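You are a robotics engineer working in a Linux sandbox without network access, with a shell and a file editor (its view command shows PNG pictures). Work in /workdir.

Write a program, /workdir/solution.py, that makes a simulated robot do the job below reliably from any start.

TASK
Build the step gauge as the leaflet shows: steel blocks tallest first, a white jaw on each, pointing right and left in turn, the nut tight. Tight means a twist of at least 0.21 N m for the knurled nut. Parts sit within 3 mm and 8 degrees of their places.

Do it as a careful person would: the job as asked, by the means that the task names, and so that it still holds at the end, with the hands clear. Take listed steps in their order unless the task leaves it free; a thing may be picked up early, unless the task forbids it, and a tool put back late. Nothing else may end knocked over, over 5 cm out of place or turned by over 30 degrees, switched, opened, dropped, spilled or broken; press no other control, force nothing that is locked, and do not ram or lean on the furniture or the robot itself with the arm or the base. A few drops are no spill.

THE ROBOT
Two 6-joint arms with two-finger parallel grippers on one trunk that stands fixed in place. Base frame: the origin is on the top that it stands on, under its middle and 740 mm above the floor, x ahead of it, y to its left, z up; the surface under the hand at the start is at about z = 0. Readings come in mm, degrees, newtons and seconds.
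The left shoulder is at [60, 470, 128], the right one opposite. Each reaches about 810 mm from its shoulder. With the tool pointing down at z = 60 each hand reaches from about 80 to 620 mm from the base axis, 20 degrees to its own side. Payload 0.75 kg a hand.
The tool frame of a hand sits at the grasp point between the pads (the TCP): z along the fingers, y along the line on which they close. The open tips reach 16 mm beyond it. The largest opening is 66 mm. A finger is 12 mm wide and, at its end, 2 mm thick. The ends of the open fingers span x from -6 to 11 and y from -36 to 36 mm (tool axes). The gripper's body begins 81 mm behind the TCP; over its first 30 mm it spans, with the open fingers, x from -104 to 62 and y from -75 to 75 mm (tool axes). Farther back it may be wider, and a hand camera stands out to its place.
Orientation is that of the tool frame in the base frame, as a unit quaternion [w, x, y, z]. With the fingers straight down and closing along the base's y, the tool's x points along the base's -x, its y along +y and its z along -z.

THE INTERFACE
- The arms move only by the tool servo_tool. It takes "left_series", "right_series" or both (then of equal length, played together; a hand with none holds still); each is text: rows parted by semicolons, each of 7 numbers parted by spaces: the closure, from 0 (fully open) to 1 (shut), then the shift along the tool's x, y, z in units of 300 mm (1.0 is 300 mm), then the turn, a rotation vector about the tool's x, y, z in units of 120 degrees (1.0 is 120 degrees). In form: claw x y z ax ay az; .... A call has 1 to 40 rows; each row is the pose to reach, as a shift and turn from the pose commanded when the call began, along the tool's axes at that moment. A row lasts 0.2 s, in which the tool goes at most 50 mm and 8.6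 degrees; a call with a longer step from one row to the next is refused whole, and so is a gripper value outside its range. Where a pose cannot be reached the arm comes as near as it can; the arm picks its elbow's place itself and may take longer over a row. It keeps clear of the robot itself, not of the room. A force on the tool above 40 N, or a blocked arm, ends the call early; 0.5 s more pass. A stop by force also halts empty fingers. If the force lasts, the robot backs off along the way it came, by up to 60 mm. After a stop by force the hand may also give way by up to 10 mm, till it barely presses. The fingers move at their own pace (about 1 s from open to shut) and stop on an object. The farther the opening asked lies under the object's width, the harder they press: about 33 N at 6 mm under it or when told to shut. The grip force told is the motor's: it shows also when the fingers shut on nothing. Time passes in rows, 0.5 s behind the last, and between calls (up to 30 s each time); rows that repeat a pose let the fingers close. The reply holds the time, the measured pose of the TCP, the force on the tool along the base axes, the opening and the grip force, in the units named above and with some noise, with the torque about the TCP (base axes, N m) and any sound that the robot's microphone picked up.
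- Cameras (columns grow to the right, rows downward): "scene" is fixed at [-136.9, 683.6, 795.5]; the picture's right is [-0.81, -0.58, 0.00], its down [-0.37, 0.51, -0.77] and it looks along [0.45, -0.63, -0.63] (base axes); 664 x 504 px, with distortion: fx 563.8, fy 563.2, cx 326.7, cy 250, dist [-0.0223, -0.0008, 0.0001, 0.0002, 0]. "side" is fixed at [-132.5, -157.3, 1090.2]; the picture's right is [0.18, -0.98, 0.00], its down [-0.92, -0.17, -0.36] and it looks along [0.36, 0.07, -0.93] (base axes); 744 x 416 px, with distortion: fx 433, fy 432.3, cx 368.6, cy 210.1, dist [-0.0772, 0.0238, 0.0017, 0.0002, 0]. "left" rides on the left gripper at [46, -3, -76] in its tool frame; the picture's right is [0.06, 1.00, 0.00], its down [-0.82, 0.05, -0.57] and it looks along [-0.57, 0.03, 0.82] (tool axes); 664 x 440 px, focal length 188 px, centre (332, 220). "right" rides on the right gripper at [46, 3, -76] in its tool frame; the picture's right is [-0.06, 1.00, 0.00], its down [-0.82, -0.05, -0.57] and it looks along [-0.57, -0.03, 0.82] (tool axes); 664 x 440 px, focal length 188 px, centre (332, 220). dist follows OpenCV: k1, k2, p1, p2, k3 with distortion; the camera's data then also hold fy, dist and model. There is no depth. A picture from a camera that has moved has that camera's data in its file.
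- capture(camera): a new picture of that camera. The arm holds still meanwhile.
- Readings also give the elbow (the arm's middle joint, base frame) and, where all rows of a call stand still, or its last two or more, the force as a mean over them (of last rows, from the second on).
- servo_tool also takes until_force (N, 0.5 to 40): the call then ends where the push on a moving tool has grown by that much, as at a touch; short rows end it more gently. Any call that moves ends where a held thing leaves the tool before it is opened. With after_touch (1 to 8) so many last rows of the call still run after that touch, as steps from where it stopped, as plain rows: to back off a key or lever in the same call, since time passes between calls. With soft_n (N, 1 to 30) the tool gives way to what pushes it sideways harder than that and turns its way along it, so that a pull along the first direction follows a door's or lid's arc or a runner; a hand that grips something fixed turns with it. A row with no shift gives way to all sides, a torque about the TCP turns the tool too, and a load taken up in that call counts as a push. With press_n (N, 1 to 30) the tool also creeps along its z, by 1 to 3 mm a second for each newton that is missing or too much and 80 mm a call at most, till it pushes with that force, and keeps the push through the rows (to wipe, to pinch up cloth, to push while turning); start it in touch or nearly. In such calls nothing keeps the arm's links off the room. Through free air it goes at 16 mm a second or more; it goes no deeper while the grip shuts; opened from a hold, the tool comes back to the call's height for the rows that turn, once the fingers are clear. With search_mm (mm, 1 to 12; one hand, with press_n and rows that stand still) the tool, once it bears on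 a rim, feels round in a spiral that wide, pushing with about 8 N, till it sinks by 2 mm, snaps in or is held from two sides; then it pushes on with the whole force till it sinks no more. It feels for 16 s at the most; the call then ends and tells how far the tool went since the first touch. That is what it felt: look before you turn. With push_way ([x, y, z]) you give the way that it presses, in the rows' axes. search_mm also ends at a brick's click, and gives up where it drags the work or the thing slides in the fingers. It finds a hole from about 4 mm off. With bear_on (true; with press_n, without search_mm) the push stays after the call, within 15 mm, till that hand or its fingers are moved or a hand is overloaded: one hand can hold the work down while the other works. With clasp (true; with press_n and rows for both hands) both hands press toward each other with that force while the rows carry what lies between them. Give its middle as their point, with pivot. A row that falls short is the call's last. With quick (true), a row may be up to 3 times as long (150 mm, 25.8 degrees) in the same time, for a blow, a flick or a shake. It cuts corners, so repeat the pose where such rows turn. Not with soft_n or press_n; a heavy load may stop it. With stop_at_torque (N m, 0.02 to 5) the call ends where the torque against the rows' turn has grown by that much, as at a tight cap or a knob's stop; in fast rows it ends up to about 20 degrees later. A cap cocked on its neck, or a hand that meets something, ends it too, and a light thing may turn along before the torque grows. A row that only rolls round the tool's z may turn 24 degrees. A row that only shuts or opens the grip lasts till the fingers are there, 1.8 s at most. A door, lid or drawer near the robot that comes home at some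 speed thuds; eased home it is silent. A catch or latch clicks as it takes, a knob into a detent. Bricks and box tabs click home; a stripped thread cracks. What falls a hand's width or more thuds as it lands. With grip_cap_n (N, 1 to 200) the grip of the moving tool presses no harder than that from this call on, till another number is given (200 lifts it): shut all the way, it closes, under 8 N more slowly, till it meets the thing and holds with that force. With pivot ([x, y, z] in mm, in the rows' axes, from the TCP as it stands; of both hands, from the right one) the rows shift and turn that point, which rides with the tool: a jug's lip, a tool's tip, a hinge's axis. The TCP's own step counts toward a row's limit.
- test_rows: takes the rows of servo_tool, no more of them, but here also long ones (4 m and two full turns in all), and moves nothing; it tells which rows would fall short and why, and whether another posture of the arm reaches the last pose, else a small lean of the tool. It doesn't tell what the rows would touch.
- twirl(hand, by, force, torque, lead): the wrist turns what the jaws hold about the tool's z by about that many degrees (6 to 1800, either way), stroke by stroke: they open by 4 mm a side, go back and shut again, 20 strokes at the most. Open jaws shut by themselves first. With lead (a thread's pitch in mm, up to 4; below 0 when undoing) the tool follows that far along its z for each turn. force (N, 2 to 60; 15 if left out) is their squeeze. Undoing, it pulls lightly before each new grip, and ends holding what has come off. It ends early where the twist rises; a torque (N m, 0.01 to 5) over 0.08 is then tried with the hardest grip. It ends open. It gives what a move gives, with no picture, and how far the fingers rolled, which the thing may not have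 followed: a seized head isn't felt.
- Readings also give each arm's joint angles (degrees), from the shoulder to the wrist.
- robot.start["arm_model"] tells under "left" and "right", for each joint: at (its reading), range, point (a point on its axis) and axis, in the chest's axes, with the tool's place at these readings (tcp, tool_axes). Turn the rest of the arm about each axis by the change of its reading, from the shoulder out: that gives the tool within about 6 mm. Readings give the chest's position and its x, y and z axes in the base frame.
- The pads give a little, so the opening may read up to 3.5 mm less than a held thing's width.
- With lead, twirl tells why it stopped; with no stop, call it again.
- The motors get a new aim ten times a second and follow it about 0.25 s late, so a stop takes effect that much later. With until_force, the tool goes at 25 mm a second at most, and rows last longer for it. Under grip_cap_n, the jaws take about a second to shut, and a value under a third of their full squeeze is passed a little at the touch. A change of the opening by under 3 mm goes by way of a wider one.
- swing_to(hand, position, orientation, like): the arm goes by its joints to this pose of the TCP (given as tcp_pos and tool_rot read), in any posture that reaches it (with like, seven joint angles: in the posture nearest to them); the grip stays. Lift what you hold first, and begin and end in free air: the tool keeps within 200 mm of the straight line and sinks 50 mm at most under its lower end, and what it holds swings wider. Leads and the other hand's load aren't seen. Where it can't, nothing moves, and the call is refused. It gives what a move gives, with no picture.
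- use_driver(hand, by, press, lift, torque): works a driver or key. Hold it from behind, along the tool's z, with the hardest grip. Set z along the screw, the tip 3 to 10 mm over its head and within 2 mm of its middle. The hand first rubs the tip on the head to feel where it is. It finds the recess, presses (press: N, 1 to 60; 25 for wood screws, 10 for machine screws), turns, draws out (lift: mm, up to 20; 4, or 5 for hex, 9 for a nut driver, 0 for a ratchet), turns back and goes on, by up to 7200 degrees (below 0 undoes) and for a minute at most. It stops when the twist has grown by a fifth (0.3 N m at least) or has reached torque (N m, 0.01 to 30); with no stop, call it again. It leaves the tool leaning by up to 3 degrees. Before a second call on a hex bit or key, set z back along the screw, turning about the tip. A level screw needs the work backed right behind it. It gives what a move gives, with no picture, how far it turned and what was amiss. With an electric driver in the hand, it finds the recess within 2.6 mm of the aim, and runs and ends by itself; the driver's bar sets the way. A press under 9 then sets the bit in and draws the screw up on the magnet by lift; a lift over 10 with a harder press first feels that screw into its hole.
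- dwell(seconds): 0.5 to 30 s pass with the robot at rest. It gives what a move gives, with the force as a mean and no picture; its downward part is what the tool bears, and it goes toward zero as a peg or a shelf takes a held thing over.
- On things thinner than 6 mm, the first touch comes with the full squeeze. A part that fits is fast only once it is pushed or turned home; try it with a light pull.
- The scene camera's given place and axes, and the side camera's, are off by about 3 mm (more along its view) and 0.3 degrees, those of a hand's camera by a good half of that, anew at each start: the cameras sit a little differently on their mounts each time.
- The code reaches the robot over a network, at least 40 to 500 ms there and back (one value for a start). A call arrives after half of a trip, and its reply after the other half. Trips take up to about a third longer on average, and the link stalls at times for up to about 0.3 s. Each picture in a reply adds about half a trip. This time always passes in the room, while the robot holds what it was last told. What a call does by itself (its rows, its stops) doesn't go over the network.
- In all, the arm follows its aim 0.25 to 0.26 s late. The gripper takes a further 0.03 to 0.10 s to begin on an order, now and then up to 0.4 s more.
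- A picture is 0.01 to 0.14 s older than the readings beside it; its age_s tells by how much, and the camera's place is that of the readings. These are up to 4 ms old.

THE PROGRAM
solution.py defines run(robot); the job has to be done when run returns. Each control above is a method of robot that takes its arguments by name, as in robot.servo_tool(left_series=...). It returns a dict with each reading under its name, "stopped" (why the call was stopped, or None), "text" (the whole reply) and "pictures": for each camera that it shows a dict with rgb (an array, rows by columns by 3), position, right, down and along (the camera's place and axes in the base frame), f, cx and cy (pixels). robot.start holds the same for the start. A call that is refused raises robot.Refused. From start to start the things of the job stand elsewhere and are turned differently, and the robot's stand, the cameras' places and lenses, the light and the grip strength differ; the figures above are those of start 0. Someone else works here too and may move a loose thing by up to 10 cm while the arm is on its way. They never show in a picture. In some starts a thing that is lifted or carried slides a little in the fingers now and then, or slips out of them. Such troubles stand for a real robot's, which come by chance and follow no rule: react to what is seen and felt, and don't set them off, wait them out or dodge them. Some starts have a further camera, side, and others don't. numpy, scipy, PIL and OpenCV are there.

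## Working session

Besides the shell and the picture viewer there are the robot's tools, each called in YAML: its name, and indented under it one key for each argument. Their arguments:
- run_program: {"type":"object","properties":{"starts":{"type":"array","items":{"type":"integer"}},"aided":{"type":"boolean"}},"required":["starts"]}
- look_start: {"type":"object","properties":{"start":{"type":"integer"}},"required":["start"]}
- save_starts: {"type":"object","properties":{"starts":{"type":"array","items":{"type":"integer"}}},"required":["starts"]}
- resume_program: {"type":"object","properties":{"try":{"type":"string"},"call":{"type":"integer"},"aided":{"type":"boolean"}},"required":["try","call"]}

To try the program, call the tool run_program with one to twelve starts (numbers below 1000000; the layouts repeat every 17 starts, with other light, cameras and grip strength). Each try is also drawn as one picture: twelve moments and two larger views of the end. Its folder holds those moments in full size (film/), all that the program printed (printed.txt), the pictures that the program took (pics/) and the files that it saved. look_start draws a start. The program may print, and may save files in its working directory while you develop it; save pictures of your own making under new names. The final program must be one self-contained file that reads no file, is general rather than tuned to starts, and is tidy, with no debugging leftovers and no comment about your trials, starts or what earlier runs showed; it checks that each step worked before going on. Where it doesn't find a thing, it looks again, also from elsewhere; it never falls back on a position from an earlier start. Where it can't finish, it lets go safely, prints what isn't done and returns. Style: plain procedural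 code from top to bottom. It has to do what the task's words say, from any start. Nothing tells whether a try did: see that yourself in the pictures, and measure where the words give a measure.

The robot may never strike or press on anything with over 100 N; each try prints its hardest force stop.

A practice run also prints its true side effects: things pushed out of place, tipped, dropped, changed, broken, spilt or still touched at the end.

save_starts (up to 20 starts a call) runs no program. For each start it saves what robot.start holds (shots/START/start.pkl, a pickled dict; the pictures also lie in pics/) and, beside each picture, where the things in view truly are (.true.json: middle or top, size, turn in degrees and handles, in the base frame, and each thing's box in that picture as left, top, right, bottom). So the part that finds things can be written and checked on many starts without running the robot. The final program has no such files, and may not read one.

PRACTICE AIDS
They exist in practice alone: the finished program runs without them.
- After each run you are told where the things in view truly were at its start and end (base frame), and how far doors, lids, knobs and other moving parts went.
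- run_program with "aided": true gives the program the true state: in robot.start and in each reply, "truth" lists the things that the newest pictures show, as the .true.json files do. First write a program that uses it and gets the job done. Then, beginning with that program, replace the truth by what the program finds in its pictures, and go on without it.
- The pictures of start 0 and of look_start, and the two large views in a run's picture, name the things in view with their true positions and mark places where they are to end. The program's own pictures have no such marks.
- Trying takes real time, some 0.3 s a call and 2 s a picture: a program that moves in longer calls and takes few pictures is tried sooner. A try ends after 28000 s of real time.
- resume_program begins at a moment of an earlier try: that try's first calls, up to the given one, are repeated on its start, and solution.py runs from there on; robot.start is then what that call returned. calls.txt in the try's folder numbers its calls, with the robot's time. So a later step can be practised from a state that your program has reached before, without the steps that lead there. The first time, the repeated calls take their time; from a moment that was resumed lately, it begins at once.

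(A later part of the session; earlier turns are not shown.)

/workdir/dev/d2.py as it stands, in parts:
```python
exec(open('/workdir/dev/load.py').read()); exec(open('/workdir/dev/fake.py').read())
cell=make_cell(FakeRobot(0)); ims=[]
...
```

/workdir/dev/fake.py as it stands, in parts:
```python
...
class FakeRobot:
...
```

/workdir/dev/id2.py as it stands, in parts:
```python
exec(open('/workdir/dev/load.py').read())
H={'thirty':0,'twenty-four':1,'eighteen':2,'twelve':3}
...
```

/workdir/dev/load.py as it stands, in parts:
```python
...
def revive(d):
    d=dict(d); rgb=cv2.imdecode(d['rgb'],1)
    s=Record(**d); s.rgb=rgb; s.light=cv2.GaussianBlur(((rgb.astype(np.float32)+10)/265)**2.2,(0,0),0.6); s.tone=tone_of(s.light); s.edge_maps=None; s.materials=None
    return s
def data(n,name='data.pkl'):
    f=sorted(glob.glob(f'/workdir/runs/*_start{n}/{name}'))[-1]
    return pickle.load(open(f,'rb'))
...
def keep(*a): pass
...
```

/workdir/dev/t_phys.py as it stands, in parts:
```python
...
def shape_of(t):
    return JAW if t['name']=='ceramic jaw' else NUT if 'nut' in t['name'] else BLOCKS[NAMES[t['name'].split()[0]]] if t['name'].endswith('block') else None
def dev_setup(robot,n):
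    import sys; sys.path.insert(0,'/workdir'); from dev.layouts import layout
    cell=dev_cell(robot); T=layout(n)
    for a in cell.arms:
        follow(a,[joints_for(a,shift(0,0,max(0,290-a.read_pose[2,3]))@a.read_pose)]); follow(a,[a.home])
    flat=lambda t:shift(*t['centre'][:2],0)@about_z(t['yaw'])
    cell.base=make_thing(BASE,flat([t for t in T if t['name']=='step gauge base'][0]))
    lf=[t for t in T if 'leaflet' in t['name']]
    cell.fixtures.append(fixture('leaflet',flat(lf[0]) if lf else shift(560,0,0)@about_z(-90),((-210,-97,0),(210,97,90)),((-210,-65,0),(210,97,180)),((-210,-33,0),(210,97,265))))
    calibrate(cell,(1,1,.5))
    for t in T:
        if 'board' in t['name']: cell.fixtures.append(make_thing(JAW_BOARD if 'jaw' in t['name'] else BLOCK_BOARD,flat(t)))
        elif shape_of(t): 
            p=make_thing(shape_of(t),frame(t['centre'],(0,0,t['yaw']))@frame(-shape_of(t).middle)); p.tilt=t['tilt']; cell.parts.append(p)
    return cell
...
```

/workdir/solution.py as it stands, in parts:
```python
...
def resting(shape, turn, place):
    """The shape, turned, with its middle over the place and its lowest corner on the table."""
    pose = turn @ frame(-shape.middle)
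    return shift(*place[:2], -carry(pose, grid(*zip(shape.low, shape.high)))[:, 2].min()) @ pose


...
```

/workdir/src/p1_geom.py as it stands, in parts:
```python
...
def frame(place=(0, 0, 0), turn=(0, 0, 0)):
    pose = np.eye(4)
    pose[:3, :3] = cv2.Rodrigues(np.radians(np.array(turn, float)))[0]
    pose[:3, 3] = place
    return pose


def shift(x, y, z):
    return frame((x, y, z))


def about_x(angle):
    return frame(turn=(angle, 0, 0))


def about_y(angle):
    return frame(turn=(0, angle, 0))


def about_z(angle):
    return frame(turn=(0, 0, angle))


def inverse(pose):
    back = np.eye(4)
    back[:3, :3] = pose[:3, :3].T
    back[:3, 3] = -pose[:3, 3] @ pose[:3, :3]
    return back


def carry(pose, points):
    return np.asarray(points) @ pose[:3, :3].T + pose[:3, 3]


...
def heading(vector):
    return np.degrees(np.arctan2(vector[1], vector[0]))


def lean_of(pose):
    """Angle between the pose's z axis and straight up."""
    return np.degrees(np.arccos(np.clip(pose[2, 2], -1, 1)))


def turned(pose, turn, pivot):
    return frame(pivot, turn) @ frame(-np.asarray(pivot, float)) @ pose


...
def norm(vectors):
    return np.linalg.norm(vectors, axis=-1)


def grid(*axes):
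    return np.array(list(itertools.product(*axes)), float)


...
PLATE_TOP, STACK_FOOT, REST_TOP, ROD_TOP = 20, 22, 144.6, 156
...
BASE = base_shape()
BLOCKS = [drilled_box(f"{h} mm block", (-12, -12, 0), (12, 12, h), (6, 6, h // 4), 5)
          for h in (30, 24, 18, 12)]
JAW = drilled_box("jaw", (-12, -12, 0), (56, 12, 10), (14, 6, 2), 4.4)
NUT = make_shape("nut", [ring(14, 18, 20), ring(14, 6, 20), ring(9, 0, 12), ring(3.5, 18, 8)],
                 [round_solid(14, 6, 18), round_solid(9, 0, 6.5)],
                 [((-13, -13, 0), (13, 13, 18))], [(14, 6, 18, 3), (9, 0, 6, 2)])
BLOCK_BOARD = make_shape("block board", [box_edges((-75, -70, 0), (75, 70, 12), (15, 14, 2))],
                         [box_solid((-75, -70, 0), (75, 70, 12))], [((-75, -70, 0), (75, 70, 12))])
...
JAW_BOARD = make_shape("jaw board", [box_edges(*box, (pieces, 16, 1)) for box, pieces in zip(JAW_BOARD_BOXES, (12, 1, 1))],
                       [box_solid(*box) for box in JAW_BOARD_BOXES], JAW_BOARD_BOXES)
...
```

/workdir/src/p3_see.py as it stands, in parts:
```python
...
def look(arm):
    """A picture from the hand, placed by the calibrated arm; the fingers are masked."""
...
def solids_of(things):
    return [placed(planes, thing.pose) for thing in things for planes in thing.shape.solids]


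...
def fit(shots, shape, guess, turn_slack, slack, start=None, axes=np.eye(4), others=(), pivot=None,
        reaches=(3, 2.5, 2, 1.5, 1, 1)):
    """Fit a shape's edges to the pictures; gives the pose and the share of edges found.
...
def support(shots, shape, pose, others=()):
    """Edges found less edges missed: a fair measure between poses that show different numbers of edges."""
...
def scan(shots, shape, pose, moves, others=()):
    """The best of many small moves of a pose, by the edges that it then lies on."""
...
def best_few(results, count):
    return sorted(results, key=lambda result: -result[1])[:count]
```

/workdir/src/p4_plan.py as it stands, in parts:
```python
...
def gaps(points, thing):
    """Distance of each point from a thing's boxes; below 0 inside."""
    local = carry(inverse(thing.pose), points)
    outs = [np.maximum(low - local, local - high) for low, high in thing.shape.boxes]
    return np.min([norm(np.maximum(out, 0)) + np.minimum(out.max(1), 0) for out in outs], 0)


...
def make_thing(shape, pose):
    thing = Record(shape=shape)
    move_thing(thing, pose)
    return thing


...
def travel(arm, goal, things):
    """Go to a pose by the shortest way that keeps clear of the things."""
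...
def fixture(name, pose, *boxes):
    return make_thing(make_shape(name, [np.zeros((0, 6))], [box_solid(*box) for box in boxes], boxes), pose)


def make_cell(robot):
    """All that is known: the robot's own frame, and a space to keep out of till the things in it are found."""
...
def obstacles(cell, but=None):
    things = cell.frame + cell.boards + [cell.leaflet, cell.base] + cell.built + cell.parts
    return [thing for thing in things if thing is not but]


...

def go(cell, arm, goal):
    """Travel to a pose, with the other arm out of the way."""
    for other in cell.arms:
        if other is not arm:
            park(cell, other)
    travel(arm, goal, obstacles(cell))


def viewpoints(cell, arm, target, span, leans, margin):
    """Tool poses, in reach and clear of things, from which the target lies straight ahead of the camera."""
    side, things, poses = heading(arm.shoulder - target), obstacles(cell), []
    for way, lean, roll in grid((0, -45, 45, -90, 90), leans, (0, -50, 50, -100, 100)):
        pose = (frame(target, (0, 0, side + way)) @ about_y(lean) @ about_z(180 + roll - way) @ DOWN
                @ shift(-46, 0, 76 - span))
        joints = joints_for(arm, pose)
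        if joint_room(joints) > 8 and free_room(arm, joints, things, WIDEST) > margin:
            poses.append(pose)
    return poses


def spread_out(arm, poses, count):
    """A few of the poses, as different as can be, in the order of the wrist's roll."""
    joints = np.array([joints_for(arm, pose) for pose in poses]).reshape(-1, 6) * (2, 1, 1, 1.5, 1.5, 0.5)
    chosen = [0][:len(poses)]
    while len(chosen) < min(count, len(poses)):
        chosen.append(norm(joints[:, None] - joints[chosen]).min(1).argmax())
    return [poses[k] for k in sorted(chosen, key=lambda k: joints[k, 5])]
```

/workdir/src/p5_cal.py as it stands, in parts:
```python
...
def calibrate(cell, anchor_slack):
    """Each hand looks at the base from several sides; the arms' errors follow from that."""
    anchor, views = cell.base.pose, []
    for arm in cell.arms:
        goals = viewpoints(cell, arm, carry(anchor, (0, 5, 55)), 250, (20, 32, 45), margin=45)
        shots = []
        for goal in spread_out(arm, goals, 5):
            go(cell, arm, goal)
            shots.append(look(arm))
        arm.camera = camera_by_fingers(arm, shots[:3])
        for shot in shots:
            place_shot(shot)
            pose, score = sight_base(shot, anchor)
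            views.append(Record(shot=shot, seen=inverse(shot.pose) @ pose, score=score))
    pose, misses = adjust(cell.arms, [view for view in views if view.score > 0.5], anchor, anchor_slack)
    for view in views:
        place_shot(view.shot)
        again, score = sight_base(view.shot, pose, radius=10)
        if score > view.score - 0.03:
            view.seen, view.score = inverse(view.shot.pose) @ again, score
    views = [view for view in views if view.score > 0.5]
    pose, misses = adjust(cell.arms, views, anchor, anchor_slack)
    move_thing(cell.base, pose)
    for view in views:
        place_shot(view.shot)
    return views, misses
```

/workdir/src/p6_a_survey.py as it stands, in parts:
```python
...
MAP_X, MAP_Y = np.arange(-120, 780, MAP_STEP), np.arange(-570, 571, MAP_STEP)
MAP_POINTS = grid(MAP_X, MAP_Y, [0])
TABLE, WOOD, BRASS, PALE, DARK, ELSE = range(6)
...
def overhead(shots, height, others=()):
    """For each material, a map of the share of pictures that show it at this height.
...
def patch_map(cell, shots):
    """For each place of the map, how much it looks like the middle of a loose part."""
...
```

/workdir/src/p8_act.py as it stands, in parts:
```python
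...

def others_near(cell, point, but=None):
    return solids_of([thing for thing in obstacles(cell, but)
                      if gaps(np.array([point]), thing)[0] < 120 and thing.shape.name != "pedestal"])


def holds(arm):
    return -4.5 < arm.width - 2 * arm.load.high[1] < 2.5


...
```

```bash
cd /workdir && cat > src/p6_b_find.py <<'E'


# ---------------------------------------------------------------- telling parts apart

ORDER = [shape for block in BLOCKS for shape in (block, JAW)] + [NUT]


def tinted(shot):
    """The picture by its colour ratios, in which mirroring steel stands out from what it mirrors."""
    red, green, blue = np.log(shot.rgb.astype(np.float32) + 10).transpose(2, 0, 1)
    tone = cv2.GaussianBlur(np.dstack([2 * (red - green), 2 * (blue - green), 0.3 * green]) + 20, (0, 0), 0.7)
    return Record(**{**vars(shot), "tone": tone, "light": (tone / 3.6) ** (1 / 0.227), "edge_maps": None})


def resting(shape, turn, place):
    """The shape, turned, with its middle over the place and its lowest corner on the table."""
    pose = turn @ frame(-shape.middle)
    return shift(*place[:2], -make_thing(shape, pose).low[2]) @ pose


def grounds(cell, place, margin):
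    """The heights on which something can rest within a margin of this place."""
    levels = {0}
    for thing in cell.boards + [cell.base]:
        local = carry(inverse(thing.pose), place)[:2]
        for low, high in thing.shape.boxes:
            outside = np.maximum(low[:2] - local, local - high[:2]).max()
            if high[2] <= PLATE_TOP and outside < margin:
                levels = {high[2]} if outside < -margin else levels | {high[2]}
    return np.array(sorted(levels))


def judged(shots, shape, pose, others):
    """How well the pictures bear a pose out, when each may shift it a little."""
    fits = [fit([shot], shape, pose, 0.5, 1, others=others, reaches=(2, 1.5, 1)) for shot in shots]
    return Record(shape=shape, pose=pose, each=[one for one, _ in fits], score=np.mean([score for _, score in fits]),
                  merit=sum(support([shot], shape, one, others) for shot, (one, _) in zip(shots, fits)))


def best_of(findings):
    return max(findings, key=lambda finding: finding.merit)


def search(shots, shape, turns, place, radius, heights, others, lean_slack, keep):
    """Try the shape at these turns round a place, then fit and judge the likeliest."""
    steps = np.arange(-radius, radius + 0.1, 1.5)
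    moves = grid(steps, steps, heights)
    found = best_few([scan(shots, shape, resting(shape, turn, place), moves, others) for turn in turns], keep)
    poses = [fit(shots, shape, pose, (lean_slack, lean_slack, 6), (4, 4, 2.5), others=others,
                 reaches=(4, 3, 3, 2, 1.5, 1, 1))[0] for pose, _ in found]
    return [judged(shots, shape, pose, others) for pose in poses]


def hole_merit(shots, finding, turn):
    """How well the pictures show the bore's mouths, with the shape turned about its middle."""
    mouths = Record(edges=finding.shape.edges[-20:], solids=finding.shape.solids, posts=())
    return sum(support([shot], mouths, pose @ turn) for shot, pose in zip(shots, finding.each))


def with_hole_seen(shots, finding, turns):
    """Of the turns that leave a shape's outline as it is, take the one that has its bore in the right place."""
    turns = [turned(np.eye(4), turn, finding.shape.middle) for turn in turns]
    log('      hole',[round(hole_merit(shots, finding, turn),1) for turn in turns]) #DEV
    finding.pose = finding.pose @ max(turns, key=lambda turn: hole_merit(shots, finding, turn))
    return finding


def identify_jaw(shots, place, others):
    rough = best_of(search(shots, JAW, [about_z(a) for a in range(0, 180, 6)], place, 21, (0, 8, 16), others, 8, 4))
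    turns = [about_z(heading(rough.pose[:, 0]) + a) @ about_y(b) @ about_x(c)
             for a, b, c in grid((-5, 0, 5), range(-33, 34, 11), (-32, -16, 0, 16, 32))]
    findings = search(shots, JAW, turns, carry(rough.pose, JAW.middle), 6, (0, 2.5, 5, 8, 12, 16), others, 8, 10)
    return with_hole_seen(shots, best_of(findings + [rough]), [(0, 0, 0), (0, 0, 180)])


def identify_block(cell, shots, shapes, place, others):
    """The best pose for each of these blocks: standing, lying or, failing that, leaning."""
    tints, findings = [tinted(shot) for shot in shots], []
    heights = np.add.outer(grounds(cell, place, 16), (-2, 0, 2)).ravel()
    for shape in shapes:
        for turns in ([about_z(a) for a in range(0, 90, 9)], [about_z(a) @ about_x(90) for a in range(0, 180, 9)]):
            for finding in search(tints, shape, turns, place, 15, heights, others, 1, 2):
                block = make_thing(shape, finding.pose)
                finding.merit -= 0.3 * np.abs(grounds(cell, block.middle, 5) - block.low[2]).min() ** 2
                findings.append(finding)
    log('      flat %.2f %.0f'%(best_of(findings).score,best_of(findings).merit)) #DEV
    if best_of(findings).score < 0.6:
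        turns = [about_z(a) @ about_x(b) for a, b in grid(range(0, 360, 10), (15, 30, 45, 60, 75))]
        for shape in shapes:
            findings += search(tints, shape, turns, place, 12, (0, 3), others, 8, 4)
    best = [best_of([finding for finding in findings if finding.shape is shape]) for shape in shapes]
    return [with_hole_seen(shots, finding, [(0, 0, 0), (90, 0, 0), (0, 90, 0)]) if finding.shape.height == 24 else finding
            for finding in best]


def identify_nut(cell, shots, place, others):
    heights = np.add.outer(grounds(cell, place, 16), (-2, 0, 2)).ravel()
    return best_of(search(shots, NUT, [np.eye(4), about_x(180)], place, 15, heights, others, 2, 2))


def others_near(cell, point, but=None):
    things = cell.boards + [cell.leaflet, cell.base] + cell.built + cell.parts
    return solids_of([thing for thing in things if thing is not but and gaps(np.array([point]), thing)[0] < 120])


def close_shots(cell, target, span, leans, count):
    """Pictures of a place from several sides, by the nearer hand that is free; the fingers stay above all loose parts."""
    carpet = fixture("carpet", np.eye(4), ((-200, -600, 0), (800, 600, 44)))
    for arm in sorted(cell.arms, key=lambda arm: norm(arm.shoulder - target)):
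        goals = viewpoints(arm, target, span, leans, obstacles(cell) + [carpet], 10) if arm.load is None else []
        if len(goals) >= count:
            shots = []
            for goal in spread_out(arm, goals, count):
                go(cell, arm, goal, [carpet])
                shots.append(look(arm))
            return shots
    return []


def examine(cell, place, wanted):
    """Look at a place from near by; gives a finding for each of the wanted shapes that it may be."""
    shots = close_shots(cell, place + (0, 0, 15), 150, (28, 42), 3)
    for s in shots: keep('close %d %d'%tuple(place[:2]),s) #DEV
    return identify(cell, shots, place, wanted) if shots else []


def identify(cell, shots, place, wanted):
    others = [] if not cell.parts else solids_of(cell.parts) + solids_of([cell.base])
    near = (norm(MAP_POINTS - place) < 14).reshape(len(MAP_X), -1)
    blocks, findings = [shape for shape in BLOCKS if any(shape is one for one in wanted)], []
    if overhead(shots, 16)[BRASS][near].mean() > 0.2:
        findings = [identify_nut(cell, shots, place, others)]
    else:
        findings = [identify_jaw(shots, place, others)]
        if blocks and findings[0].score < 0.7:
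            findings = max(findings, identify_block(cell, shots, blocks, place, others), key=lambda some: best_of(some).merit)
    return findings if best_of(findings).score > 0.45 else []


def missing(cell):
    """The shapes that are neither built in, nor held, nor known to lie somewhere."""
    known = [part.shape for part in cell.built + cell.parts] + [arm.load for arm in cell.arms]
    return [shape for k, shape in enumerate(ORDER)
            if sum(shape is one for one in ORDER[:k + 1]) > sum(shape is one for one in known)]


def take_stock(cell, shots):
    """Forget the parts that have gone from their places, and examine new patches till no part is missing."""
    def under(part):
        return gaps(MAP_POINTS + (0, 0, part.middle[2]), part)

    patches = patch_map(cell, shots)
    cell.parts = [part for part in cell.parts if patches[under(part) < 2].max() > 0.45]
    wanted, blocks = missing(cell), []
    for part in cell.parts:
        patches[under(part) < 12] = 0
    for _ in range(len(wanted) + 6):
        if len(missing(cell)) == len(blocks) or patches.max() < 0.45:
            break
        place = MAP_POINTS[patches.argmax()]
        patches[norm(MAP_POINTS - place) < 20] = 0
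        findings = examine(cell, place, wanted)
        log('  patch',place[:2],[(f.shape.name[:3],round(f.merit),round(f.score,2)) for f in findings],'' if not findings else (carry(best_of(findings).pose,best_of(findings).shape.middle).round(),round(heading(best_of(findings).pose[:,0])),round(lean_of(best_of(findings).pose)))) #DEV
        if findings:
            part = make_thing(best_of(findings).shape, best_of(findings).pose)
            patches[under(part) < 12] = 0
            if any(norm(part.middle - other.middle) < 15 for other in cell.parts + [block for block, _ in blocks]):
                continue
            if part.shape is JAW or part.shape is NUT:
                cell.parts.append(part)
            else:
                blocks.append((part, findings))
    if blocks:
        merits = [[finding.merit for finding in findings] for _, findings in blocks]
        for row, column in zip(*linear_sum_assignment(merits, maximize=True)):
            cell.parts.append(make_thing(blocks[row][1][column].shape, blocks[row][1][column].pose))
E
python3 - <<'E'
p='/workdir/src/p4_plan.py'; s=open(p).read()
s=s.replace('''def go(cell, arm, goal):''','''def go(cell, arm, goal, more=()):''').replace("    travel(arm, goal, obstacles(cell))\n","    travel(arm, goal, obstacles(cell) + list(more))\n")
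s=s.replace("def viewpoints(cell, arm, target, span, leans, margin):","def viewpoints(arm, target, span, leans, things, margin):").replace("side, things, poses = heading(arm.shoulder - target), obstacles(cell), []","side, poses = heading(arm.shoulder - target), []")
open(p,'w').write(s)
p='/workdir/src/p5_cal.py'; s=open(p).read()
s=s.replace("viewpoints(cell, arm, carry(anchor, (0, 5, 55)), 250, (20, 32, 45), margin=45)","viewpoints(arm, carry(anchor, (0, 5, 55)), 250, (20, 32, 45), obstacles(cell), 45)")
open(p,'w').write(s)
p='/workdir/src/p8_act.py'; s=open(p).read()
a=s.index('def others_near'); b=s.index('def holds')
s=s[:a]+s[b:]; open(p,'w').write(s)
E
cat > dev/id4.py <<'E'
exec(open('/workdir/dev/load.py').read()); exec(open('/workdir/dev/fake.py').read()); exec(open('/workdir/dev/t_phys.py').read().split('def dev_setup')[0])
rng=np.random.default_rng(1); cell=make_cell(FakeRobot(0)); notes=[]
def log(*a): notes.append(' '.join(str(x).strip() for x in a).replace('np.float64',''))
for n in map(int,sys.argv[1:]):
    D=data(n); fl=lambda t:shift(*t['centre'][:2],0)@about_z(t['yaw'])
    cell.base=make_thing(BASE,D['base']); cell.boards=[make_thing(JAW_BOARD if 'jaw' in t['name'] else BLOCK_BOARD,fl(t)) for t in D['truth'] if 'board' in t['name']]
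    for t,sh in D['close']:
        if not sh: continue
        S=[revive(d) for d in sh]; c=np.array(t['centre']); near=(c+rng.uniform(-7,7,3))*(1,1,0); t0=time.time(); notes.clear()
        F=identify(cell,S,near,ORDER); sh=shape_of(t)
        if not F: print(n,t['name'],'NONE',notes); continue
        f=best_of(F); mod=360 if sh is JAW else 90; tilt=min(lean_of(f.pose),180-lean_of(f.pose)); dy=0 if sh is NUT else (heading(f.pose[:,0])-t['yaw']+mod/2)%mod-mod/2
        bad=f.shape is not sh or abs(tilt-t['tilt'])>6 or (abs(dy)>6 and t['tilt']<30)
        if bad or f.score<0.62: print(n,sh.name[:3],'BAD' if bad else 'low',[round(x.merit) for x in F],'%.2f'%f.score,(carry(f.pose,f.shape.middle)-c).round(),'yaw %.0f tilt %.0f/%d'%(dy,tilt,t['tilt']),notes,'%.0fs'%(time.time()-t0))
E
export OMP_NUM_THREADS=1; time (python3 dev/id4.py 0 4 18 19 28 & python3 dev/id4.py 20 22 23 24; wait)
```

```text
20 18  BAD [19, 31, 23, 9] 0.54 [ 4. -3. -1.] yaw -1 tilt 83/0 ['hole [(6.0), (-2.1)]', 'flat 0.48 23', 'hole [(2.4), (1.2), (-0.5)]'] 7s
20 30  low [27, 14, 8, 6] 0.48 [3. 0. 3.] yaw -1 tilt 2/0 ['hole [(6.9), (-5.7)]', 'flat 0.49 26', 'hole [(4.6), (3.7), (-3.0)]'] 7s
20 12  BAD [-1, 7, 6, 25] 0.49 [ 1. -3.  2.] yaw 2 tilt 7/0 ['hole [(7.5), (-4.7)]', 'flat 0.48 21', 'hole [(2.5), (-3.9), (-2.4)]'] 6s
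22 jaw low [29] 0.46 [ 3. -1.  2.] yaw 0 tilt 14/10 ['hole [(3.0), (-4.4)]', 'flat 0.27 -1', 'hole [(1.1), (-5.2), (-5.0)]'] 6s
24 30  low [39, 17, 10, 10] 0.58 [-8.  1.  2.] yaw 2 tilt 1/0 ['hole [(1.2), (-3.6)]', 'flat 0.58 39', 'hole [(-1.6), (8.5), (-1.5)]'] 7s
24 24  low [15, 37, 24, 18] 0.57 [-7. -1.  1.] yaw 1 tilt 1/0 ['hole [(8.9), (-5.6)]', 'flat 0.57 37', 'hole [(10.4), (0.7), (0.9)]'] 5s
18 18  low [21, 30, 36, 22] 0.59 [-1.  1.  1.] yaw -0 tilt 1/0 ['hole [(-3.0), (-1.4)]', 'flat 0.59 36', 'hole [(5.7), (0.9), (-2.2)]'] 6s
18 12  low [10, 16, 17, 34] 0.59 [-0.  2.  2.] yaw -0 tilt 1/0 ['hole [(7.6), (-2.5)]', 'flat 0.59 34', 'hole [(0.5), (0.2), (-1.7)]'] 6s
19 30  low [40, 18, 6, 13] 0.58 [-4. -1.  0.] yaw -0 tilt 1/0 ['hole [(-3.2), (1.1)]', 'flat 0.58 40', 'hole [(6.1), (0.5), (-3.6)]'] 6s
19 24  low [18, 41, 24, 22] 0.60 [-2.  1.  0.] yaw -1 tilt 1/0 ['hole [(9.3), (-3.3)]', 'flat 0.60 41', 'hole [(10.5), (2.2), (2.3)]'] 6s
28 24  low [21, 42, 18, 10] 0.60 [-0.  0.  0.] yaw -1 tilt 1/0 ['hole [(7.7), (-2.8)]', 'flat 0.60 42', 'hole [(9.6), (2.5), (1.6)]'] 3s
real	2m0.791s
user	3m33.596s
sys	0m1.370s
```

```bash
cd /workdir && ls && ls src dev && wc -l src/* && cat dev/mk.sh dev/common.py && cat src/p1_geom.py
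```

```text
__pycache__
dev
pics
runs
shots
solution.py
src
start0
dev:
__pycache__
al1.py
base2.py
bias1.py
brief.sh
cal1.py
cal2.pkl
cal2.py
cal3.py
cal4.py
cal5.py
cal6.py
cal7.py
col1.py
common.py
d1.py
d2.py
fake.py
fitbase.py
fitfing.py
h1.py
h2.py
h3.py
id1.py
id2.py
id3.py
id4.py
kin0.py
layouts.py
lf1.py
lib0.py
load.py
meas1.py
mk.sh
plan1.py
s1.pkl
s2.pkl
self1.py
self2.py
sheet.py
sheet_scene0.png
sheet_scene1.png
sheet_scene2.png
sheet_side0.png
sheet_side1.png
sheet_side2.png
show1.py
showshots.py
sv1.py
sv2.py
t1.py
t2.py
t3.py
t4.py
t5.py
t_cal.py
t_phys.py
t_probe.py
t_self.py
t_sv.py
tile.py
v.png
v2.png
vis0.py

src:
p1_geom.py
p2_arm.py
p3_see.py
p4_plan.py
p5_cal.py
p6_a_survey.py
p6_b_find.py
p7_grip.py
p8_act.py
p9_nut.py
  186 src/p1_geom.py
  143 src/p2_arm.py
  204 src/p3_see.py
  178 src/p4_plan.py
   77 src/p5_cal.py
  172 src/p6_a_survey.py
  176 src/p6_b_find.py
  159 src/p7_grip.py
  235 src/p8_act.py
   74 src/p9_nut.py
 1604 total
#!/bin/bash
cd /workdir; cat src/p*.py dev/common.py "$@" > solution.py; python3 -m py_compile solution.py && echo ok

# ---- dev helpers
import pickle, time, os
np.set_printoptions(precision=2,suppress=True,linewidth=170)
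def bare_arm(a): return Record(**{k:v for k,v in vars(a).items() if k not in('robot','reply')})
def bare(s):
    d={k:v for k,v in vars(s).items() if k not in('tone','light','edge_maps','arm','materials')}
    d['rgb']=cv2.imencode('.png',s.rgb)[1]
    if hasattr(s,'arm'): d['arm']=bare_arm(s.arm)
    return d
def truth_all(rep):
    return {(t['name'],tuple(t['centre'])):t for t in rep.get('truth',[])}
def true_of(rep,name):
    return [t for t in rep['truth'] if t['name']==name]
SHOTS=[]
def log(*a): print(*a)
def keep(label,s,items=()):
    with open('shots.pkl','ab') as f: pickle.dump((label,bare(s),[(sh.name,p) for sh,p in items]),f)
"""Build the step gauge: four blocks and four jaws on the rod in turn, then the nut.

Lengths are in mm and angles in degrees; a pose is a 4 x 4 matrix in the base frame.
Things are located by fitting their known edges to the pictures.
"""
import itertools
from types import SimpleNamespace as Record

import cv2
import numpy as np
from scipy.optimize import least_squares, linear_sum_assignment
from scipy.spatial import ConvexHull


class Trouble(Exception):
    """A step did not work."""


class BadGrip(Trouble):
    """The part has to be set down and taken anew."""


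class BaseLost(Trouble):
    """The base has to be looked for again."""


# ---------------------------------------------------------------- poses

def frame(place=(0, 0, 0), turn=(0, 0, 0)):
    pose = np.eye(4)
    pose[:3, :3] = cv2.Rodrigues(np.radians(np.array(turn, float)))[0]
    pose[:3, 3] = place
    return pose


def shift(x, y, z):
    return frame((x, y, z))


def about_x(angle):
    return frame(turn=(angle, 0, 0))


def about_y(angle):
    return frame(turn=(0, angle, 0))


def about_z(angle):
    return frame(turn=(0, 0, angle))


def inverse(pose):
    back = np.eye(4)
    back[:3, :3] = pose[:3, :3].T
    back[:3, 3] = -pose[:3, 3] @ pose[:3, :3]
    return back


def carry(pose, points):
    return np.asarray(points) @ pose[:3, :3].T + pose[:3, 3]


def turn_of(pose):
    return np.degrees(cv2.Rodrigues(pose[:3, :3])[0].ravel())


def heading(vector):
    return np.degrees(np.arctan2(vector[1], vector[0]))


def lean_of(pose):
    """Angle between the pose's z axis and straight up."""
    return np.degrees(np.arccos(np.clip(pose[2, 2], -1, 1)))


def turned(pose, turn, pivot):
    return frame(pivot, turn) @ frame(-np.asarray(pivot, float)) @ pose


def between(first, last, share):
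    step = inverse(first) @ last
    return first @ frame(step[:3, 3] * share, turn_of(step) * share)


def norm(vectors):
    return np.linalg.norm(vectors, axis=-1)


def grid(*axes):
    return np.array(list(itertools.product(*axes)), float)


# ---------------------------------------------------------------- shapes
# A shape has short edge pieces (middle and half span), upright cylinders whose
# outline depends on the view, convex solids that hide edges, and boxes to keep clear of.

def line(start, end, pieces):
    start, end = np.array(start, float), np.array(end, float)
    middles = start + np.outer((np.arange(pieces) + 0.5) / pieces, end - start)
    return np.hstack([middles, np.tile((end - start) / pieces / 2, (pieces, 1))])


def ring(radius, z, pieces):
    angle = np.arange(pieces) * 2 * np.pi / pieces
    cos, sin, half = np.cos(angle), np.sin(angle), 2 * radius / pieces
    return np.stack([radius * cos, radius * sin, z + 0 * cos, -half * sin, half * cos, 0 * cos], 1)


def box_edges(low, high, pieces):
    corner = grid(*zip(low, high))
    return np.vstack([line(corner[i], corner[i | bit], count)
                      for bit, count in zip((4, 2, 1), pieces) for i in range(8) if not i & bit])


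def solid(points):
    planes = ConvexHull(np.array(points, float)).equations
    return planes[np.unique(planes.round(3), axis=0, return_index=True)[1]]


def box_solid(low, high):
    return solid(grid(*zip(low, high)))


def round_solid(radius, low, high):
    return solid(np.vstack([ring(radius, low, 16), ring(radius, high, 16)])[:, :3])


def placed(planes, pose):
    return planes @ inverse(pose)


def make_shape(name, edges, solids, boxes, posts=()):
    low, high = np.min([b[0] for b in boxes], 0), np.max([b[1] for b in boxes], 0)
    return Record(name=name, edges=np.vstack(edges), solids=solids, boxes=boxes, posts=posts,
                  low=low, high=high, middle=(low + high) / 2, height=high[2])


def drilled_box(name, low, high, pieces, mouth):
    edges = [box_edges(low, high, pieces), ring(mouth, 0, 10), ring(mouth, high[2], 10)]
    return make_shape(name, edges, [box_solid(low, high)], [(low, high)])


PLATE_TOP, STACK_FOOT, REST_TOP, ROD_TOP = 20, 22, 144.6, 156


def base_shape():
    """The rod stands on the origin, the backrest behind it at +y; right is +x."""
    plate = (-60, -37.5, 0), (60, 37.5, PLATE_TOP)
    side = [(12.6, PLATE_TOP), (22.5, PLATE_TOP), (22.5, REST_TOP), (15.3, REST_TOP), (12.6, 137)]
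    edges = [box_edges((-60, -37.5, 0.5), plate[1], (14, 9, 2)), ring(2.2, ROD_TOP, 8), ring(3, 143.5, 8)]
    for x in (-11, 11):
        for k, pieces in enumerate((2, 14, 2, 1, 14)):
            edges.append(line((x, *side[k]), (x, *side[(k + 1) % 5]), pieces))
    edges += [line((-11, *side[k]), (11, *side[k]), 5) for k in (2, 3)]
    solids = [box_solid(*plate), solid([(x, *p) for x in (-11, 11) for p in side]),
              round_solid(3, PLATE_TOP, ROD_TOP - 1)]
    boxes = [plate, ((-13, 12.6, 0), (13, 23, REST_TOP)), ((-5, -3, 0), (5, 12, ROD_TOP))]
    return make_shape("base", edges, solids, boxes, [(3, PLATE_TOP, 143, 14), (3, 143, 155, 4)])


BASE = base_shape()
BLOCKS = [drilled_box(f"{h} mm block", (-12, -12, 0), (12, 12, h), (6, 6, h // 4), 5)
          for h in (30, 24, 18, 12)]
JAW = drilled_box("jaw", (-12, -12, 0), (56, 12, 10), (14, 6, 2), 4.4)
NUT = make_shape("nut", [ring(14, 18, 20), ring(14, 6, 20), ring(9, 0, 12), ring(3.5, 18, 8)],
                 [round_solid(14, 6, 18), round_solid(9, 0, 6.5)],
                 [((-13, -13, 0), (13, 13, 18))], [(14, 6, 18, 3), (9, 0, 6, 2)])

BLOCK_BOARD = make_shape("block board", [box_edges((-75, -70, 0), (75, 70, 12), (15, 14, 2))],
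                         [box_solid((-75, -70, 0), (75, 70, 12))], [((-75, -70, 0), (75, 70, 12))])
JAW_BOARD_BOXES = [((-55, -100, 0), (55, 100, 8)), ((-30, -96, 8), (-22, 96, 16)), ((22, -96, 8), (30, 96, 16))]
JAW_BOARD = make_shape("jaw board", [box_edges(*box, (pieces, 16, 1)) for box, pieces in zip(JAW_BOARD_BOXES, (12, 1, 1))],
                       [box_solid(*box) for box in JAW_BOARD_BOXES], JAW_BOARD_BOXES)


def leaflet_shape():
    """A card on a foot plate; it faces -y and leans back by 30 degrees."""
    card = [(-210, -96.5, 0), (210, -96.5, 0), (210, 56, 265), (-210, 56, 265)]
    foot = [(-210, 96.5, 0), (210, 96.5, 0)]
    edges = [line(card[k - 1], card[k], 24) for k in range(4)] + [line(card[k], foot[k], 12) for k in (0, 1)]
    boxes = [((-210, -97 + 0.577 * z, 0), (210, 97, z + 22)) for z in range(0, 250, 22)]
    return make_shape("leaflet", edges, [solid(card + foot)], boxes)


LEAFLET = leaflet_shape()
```

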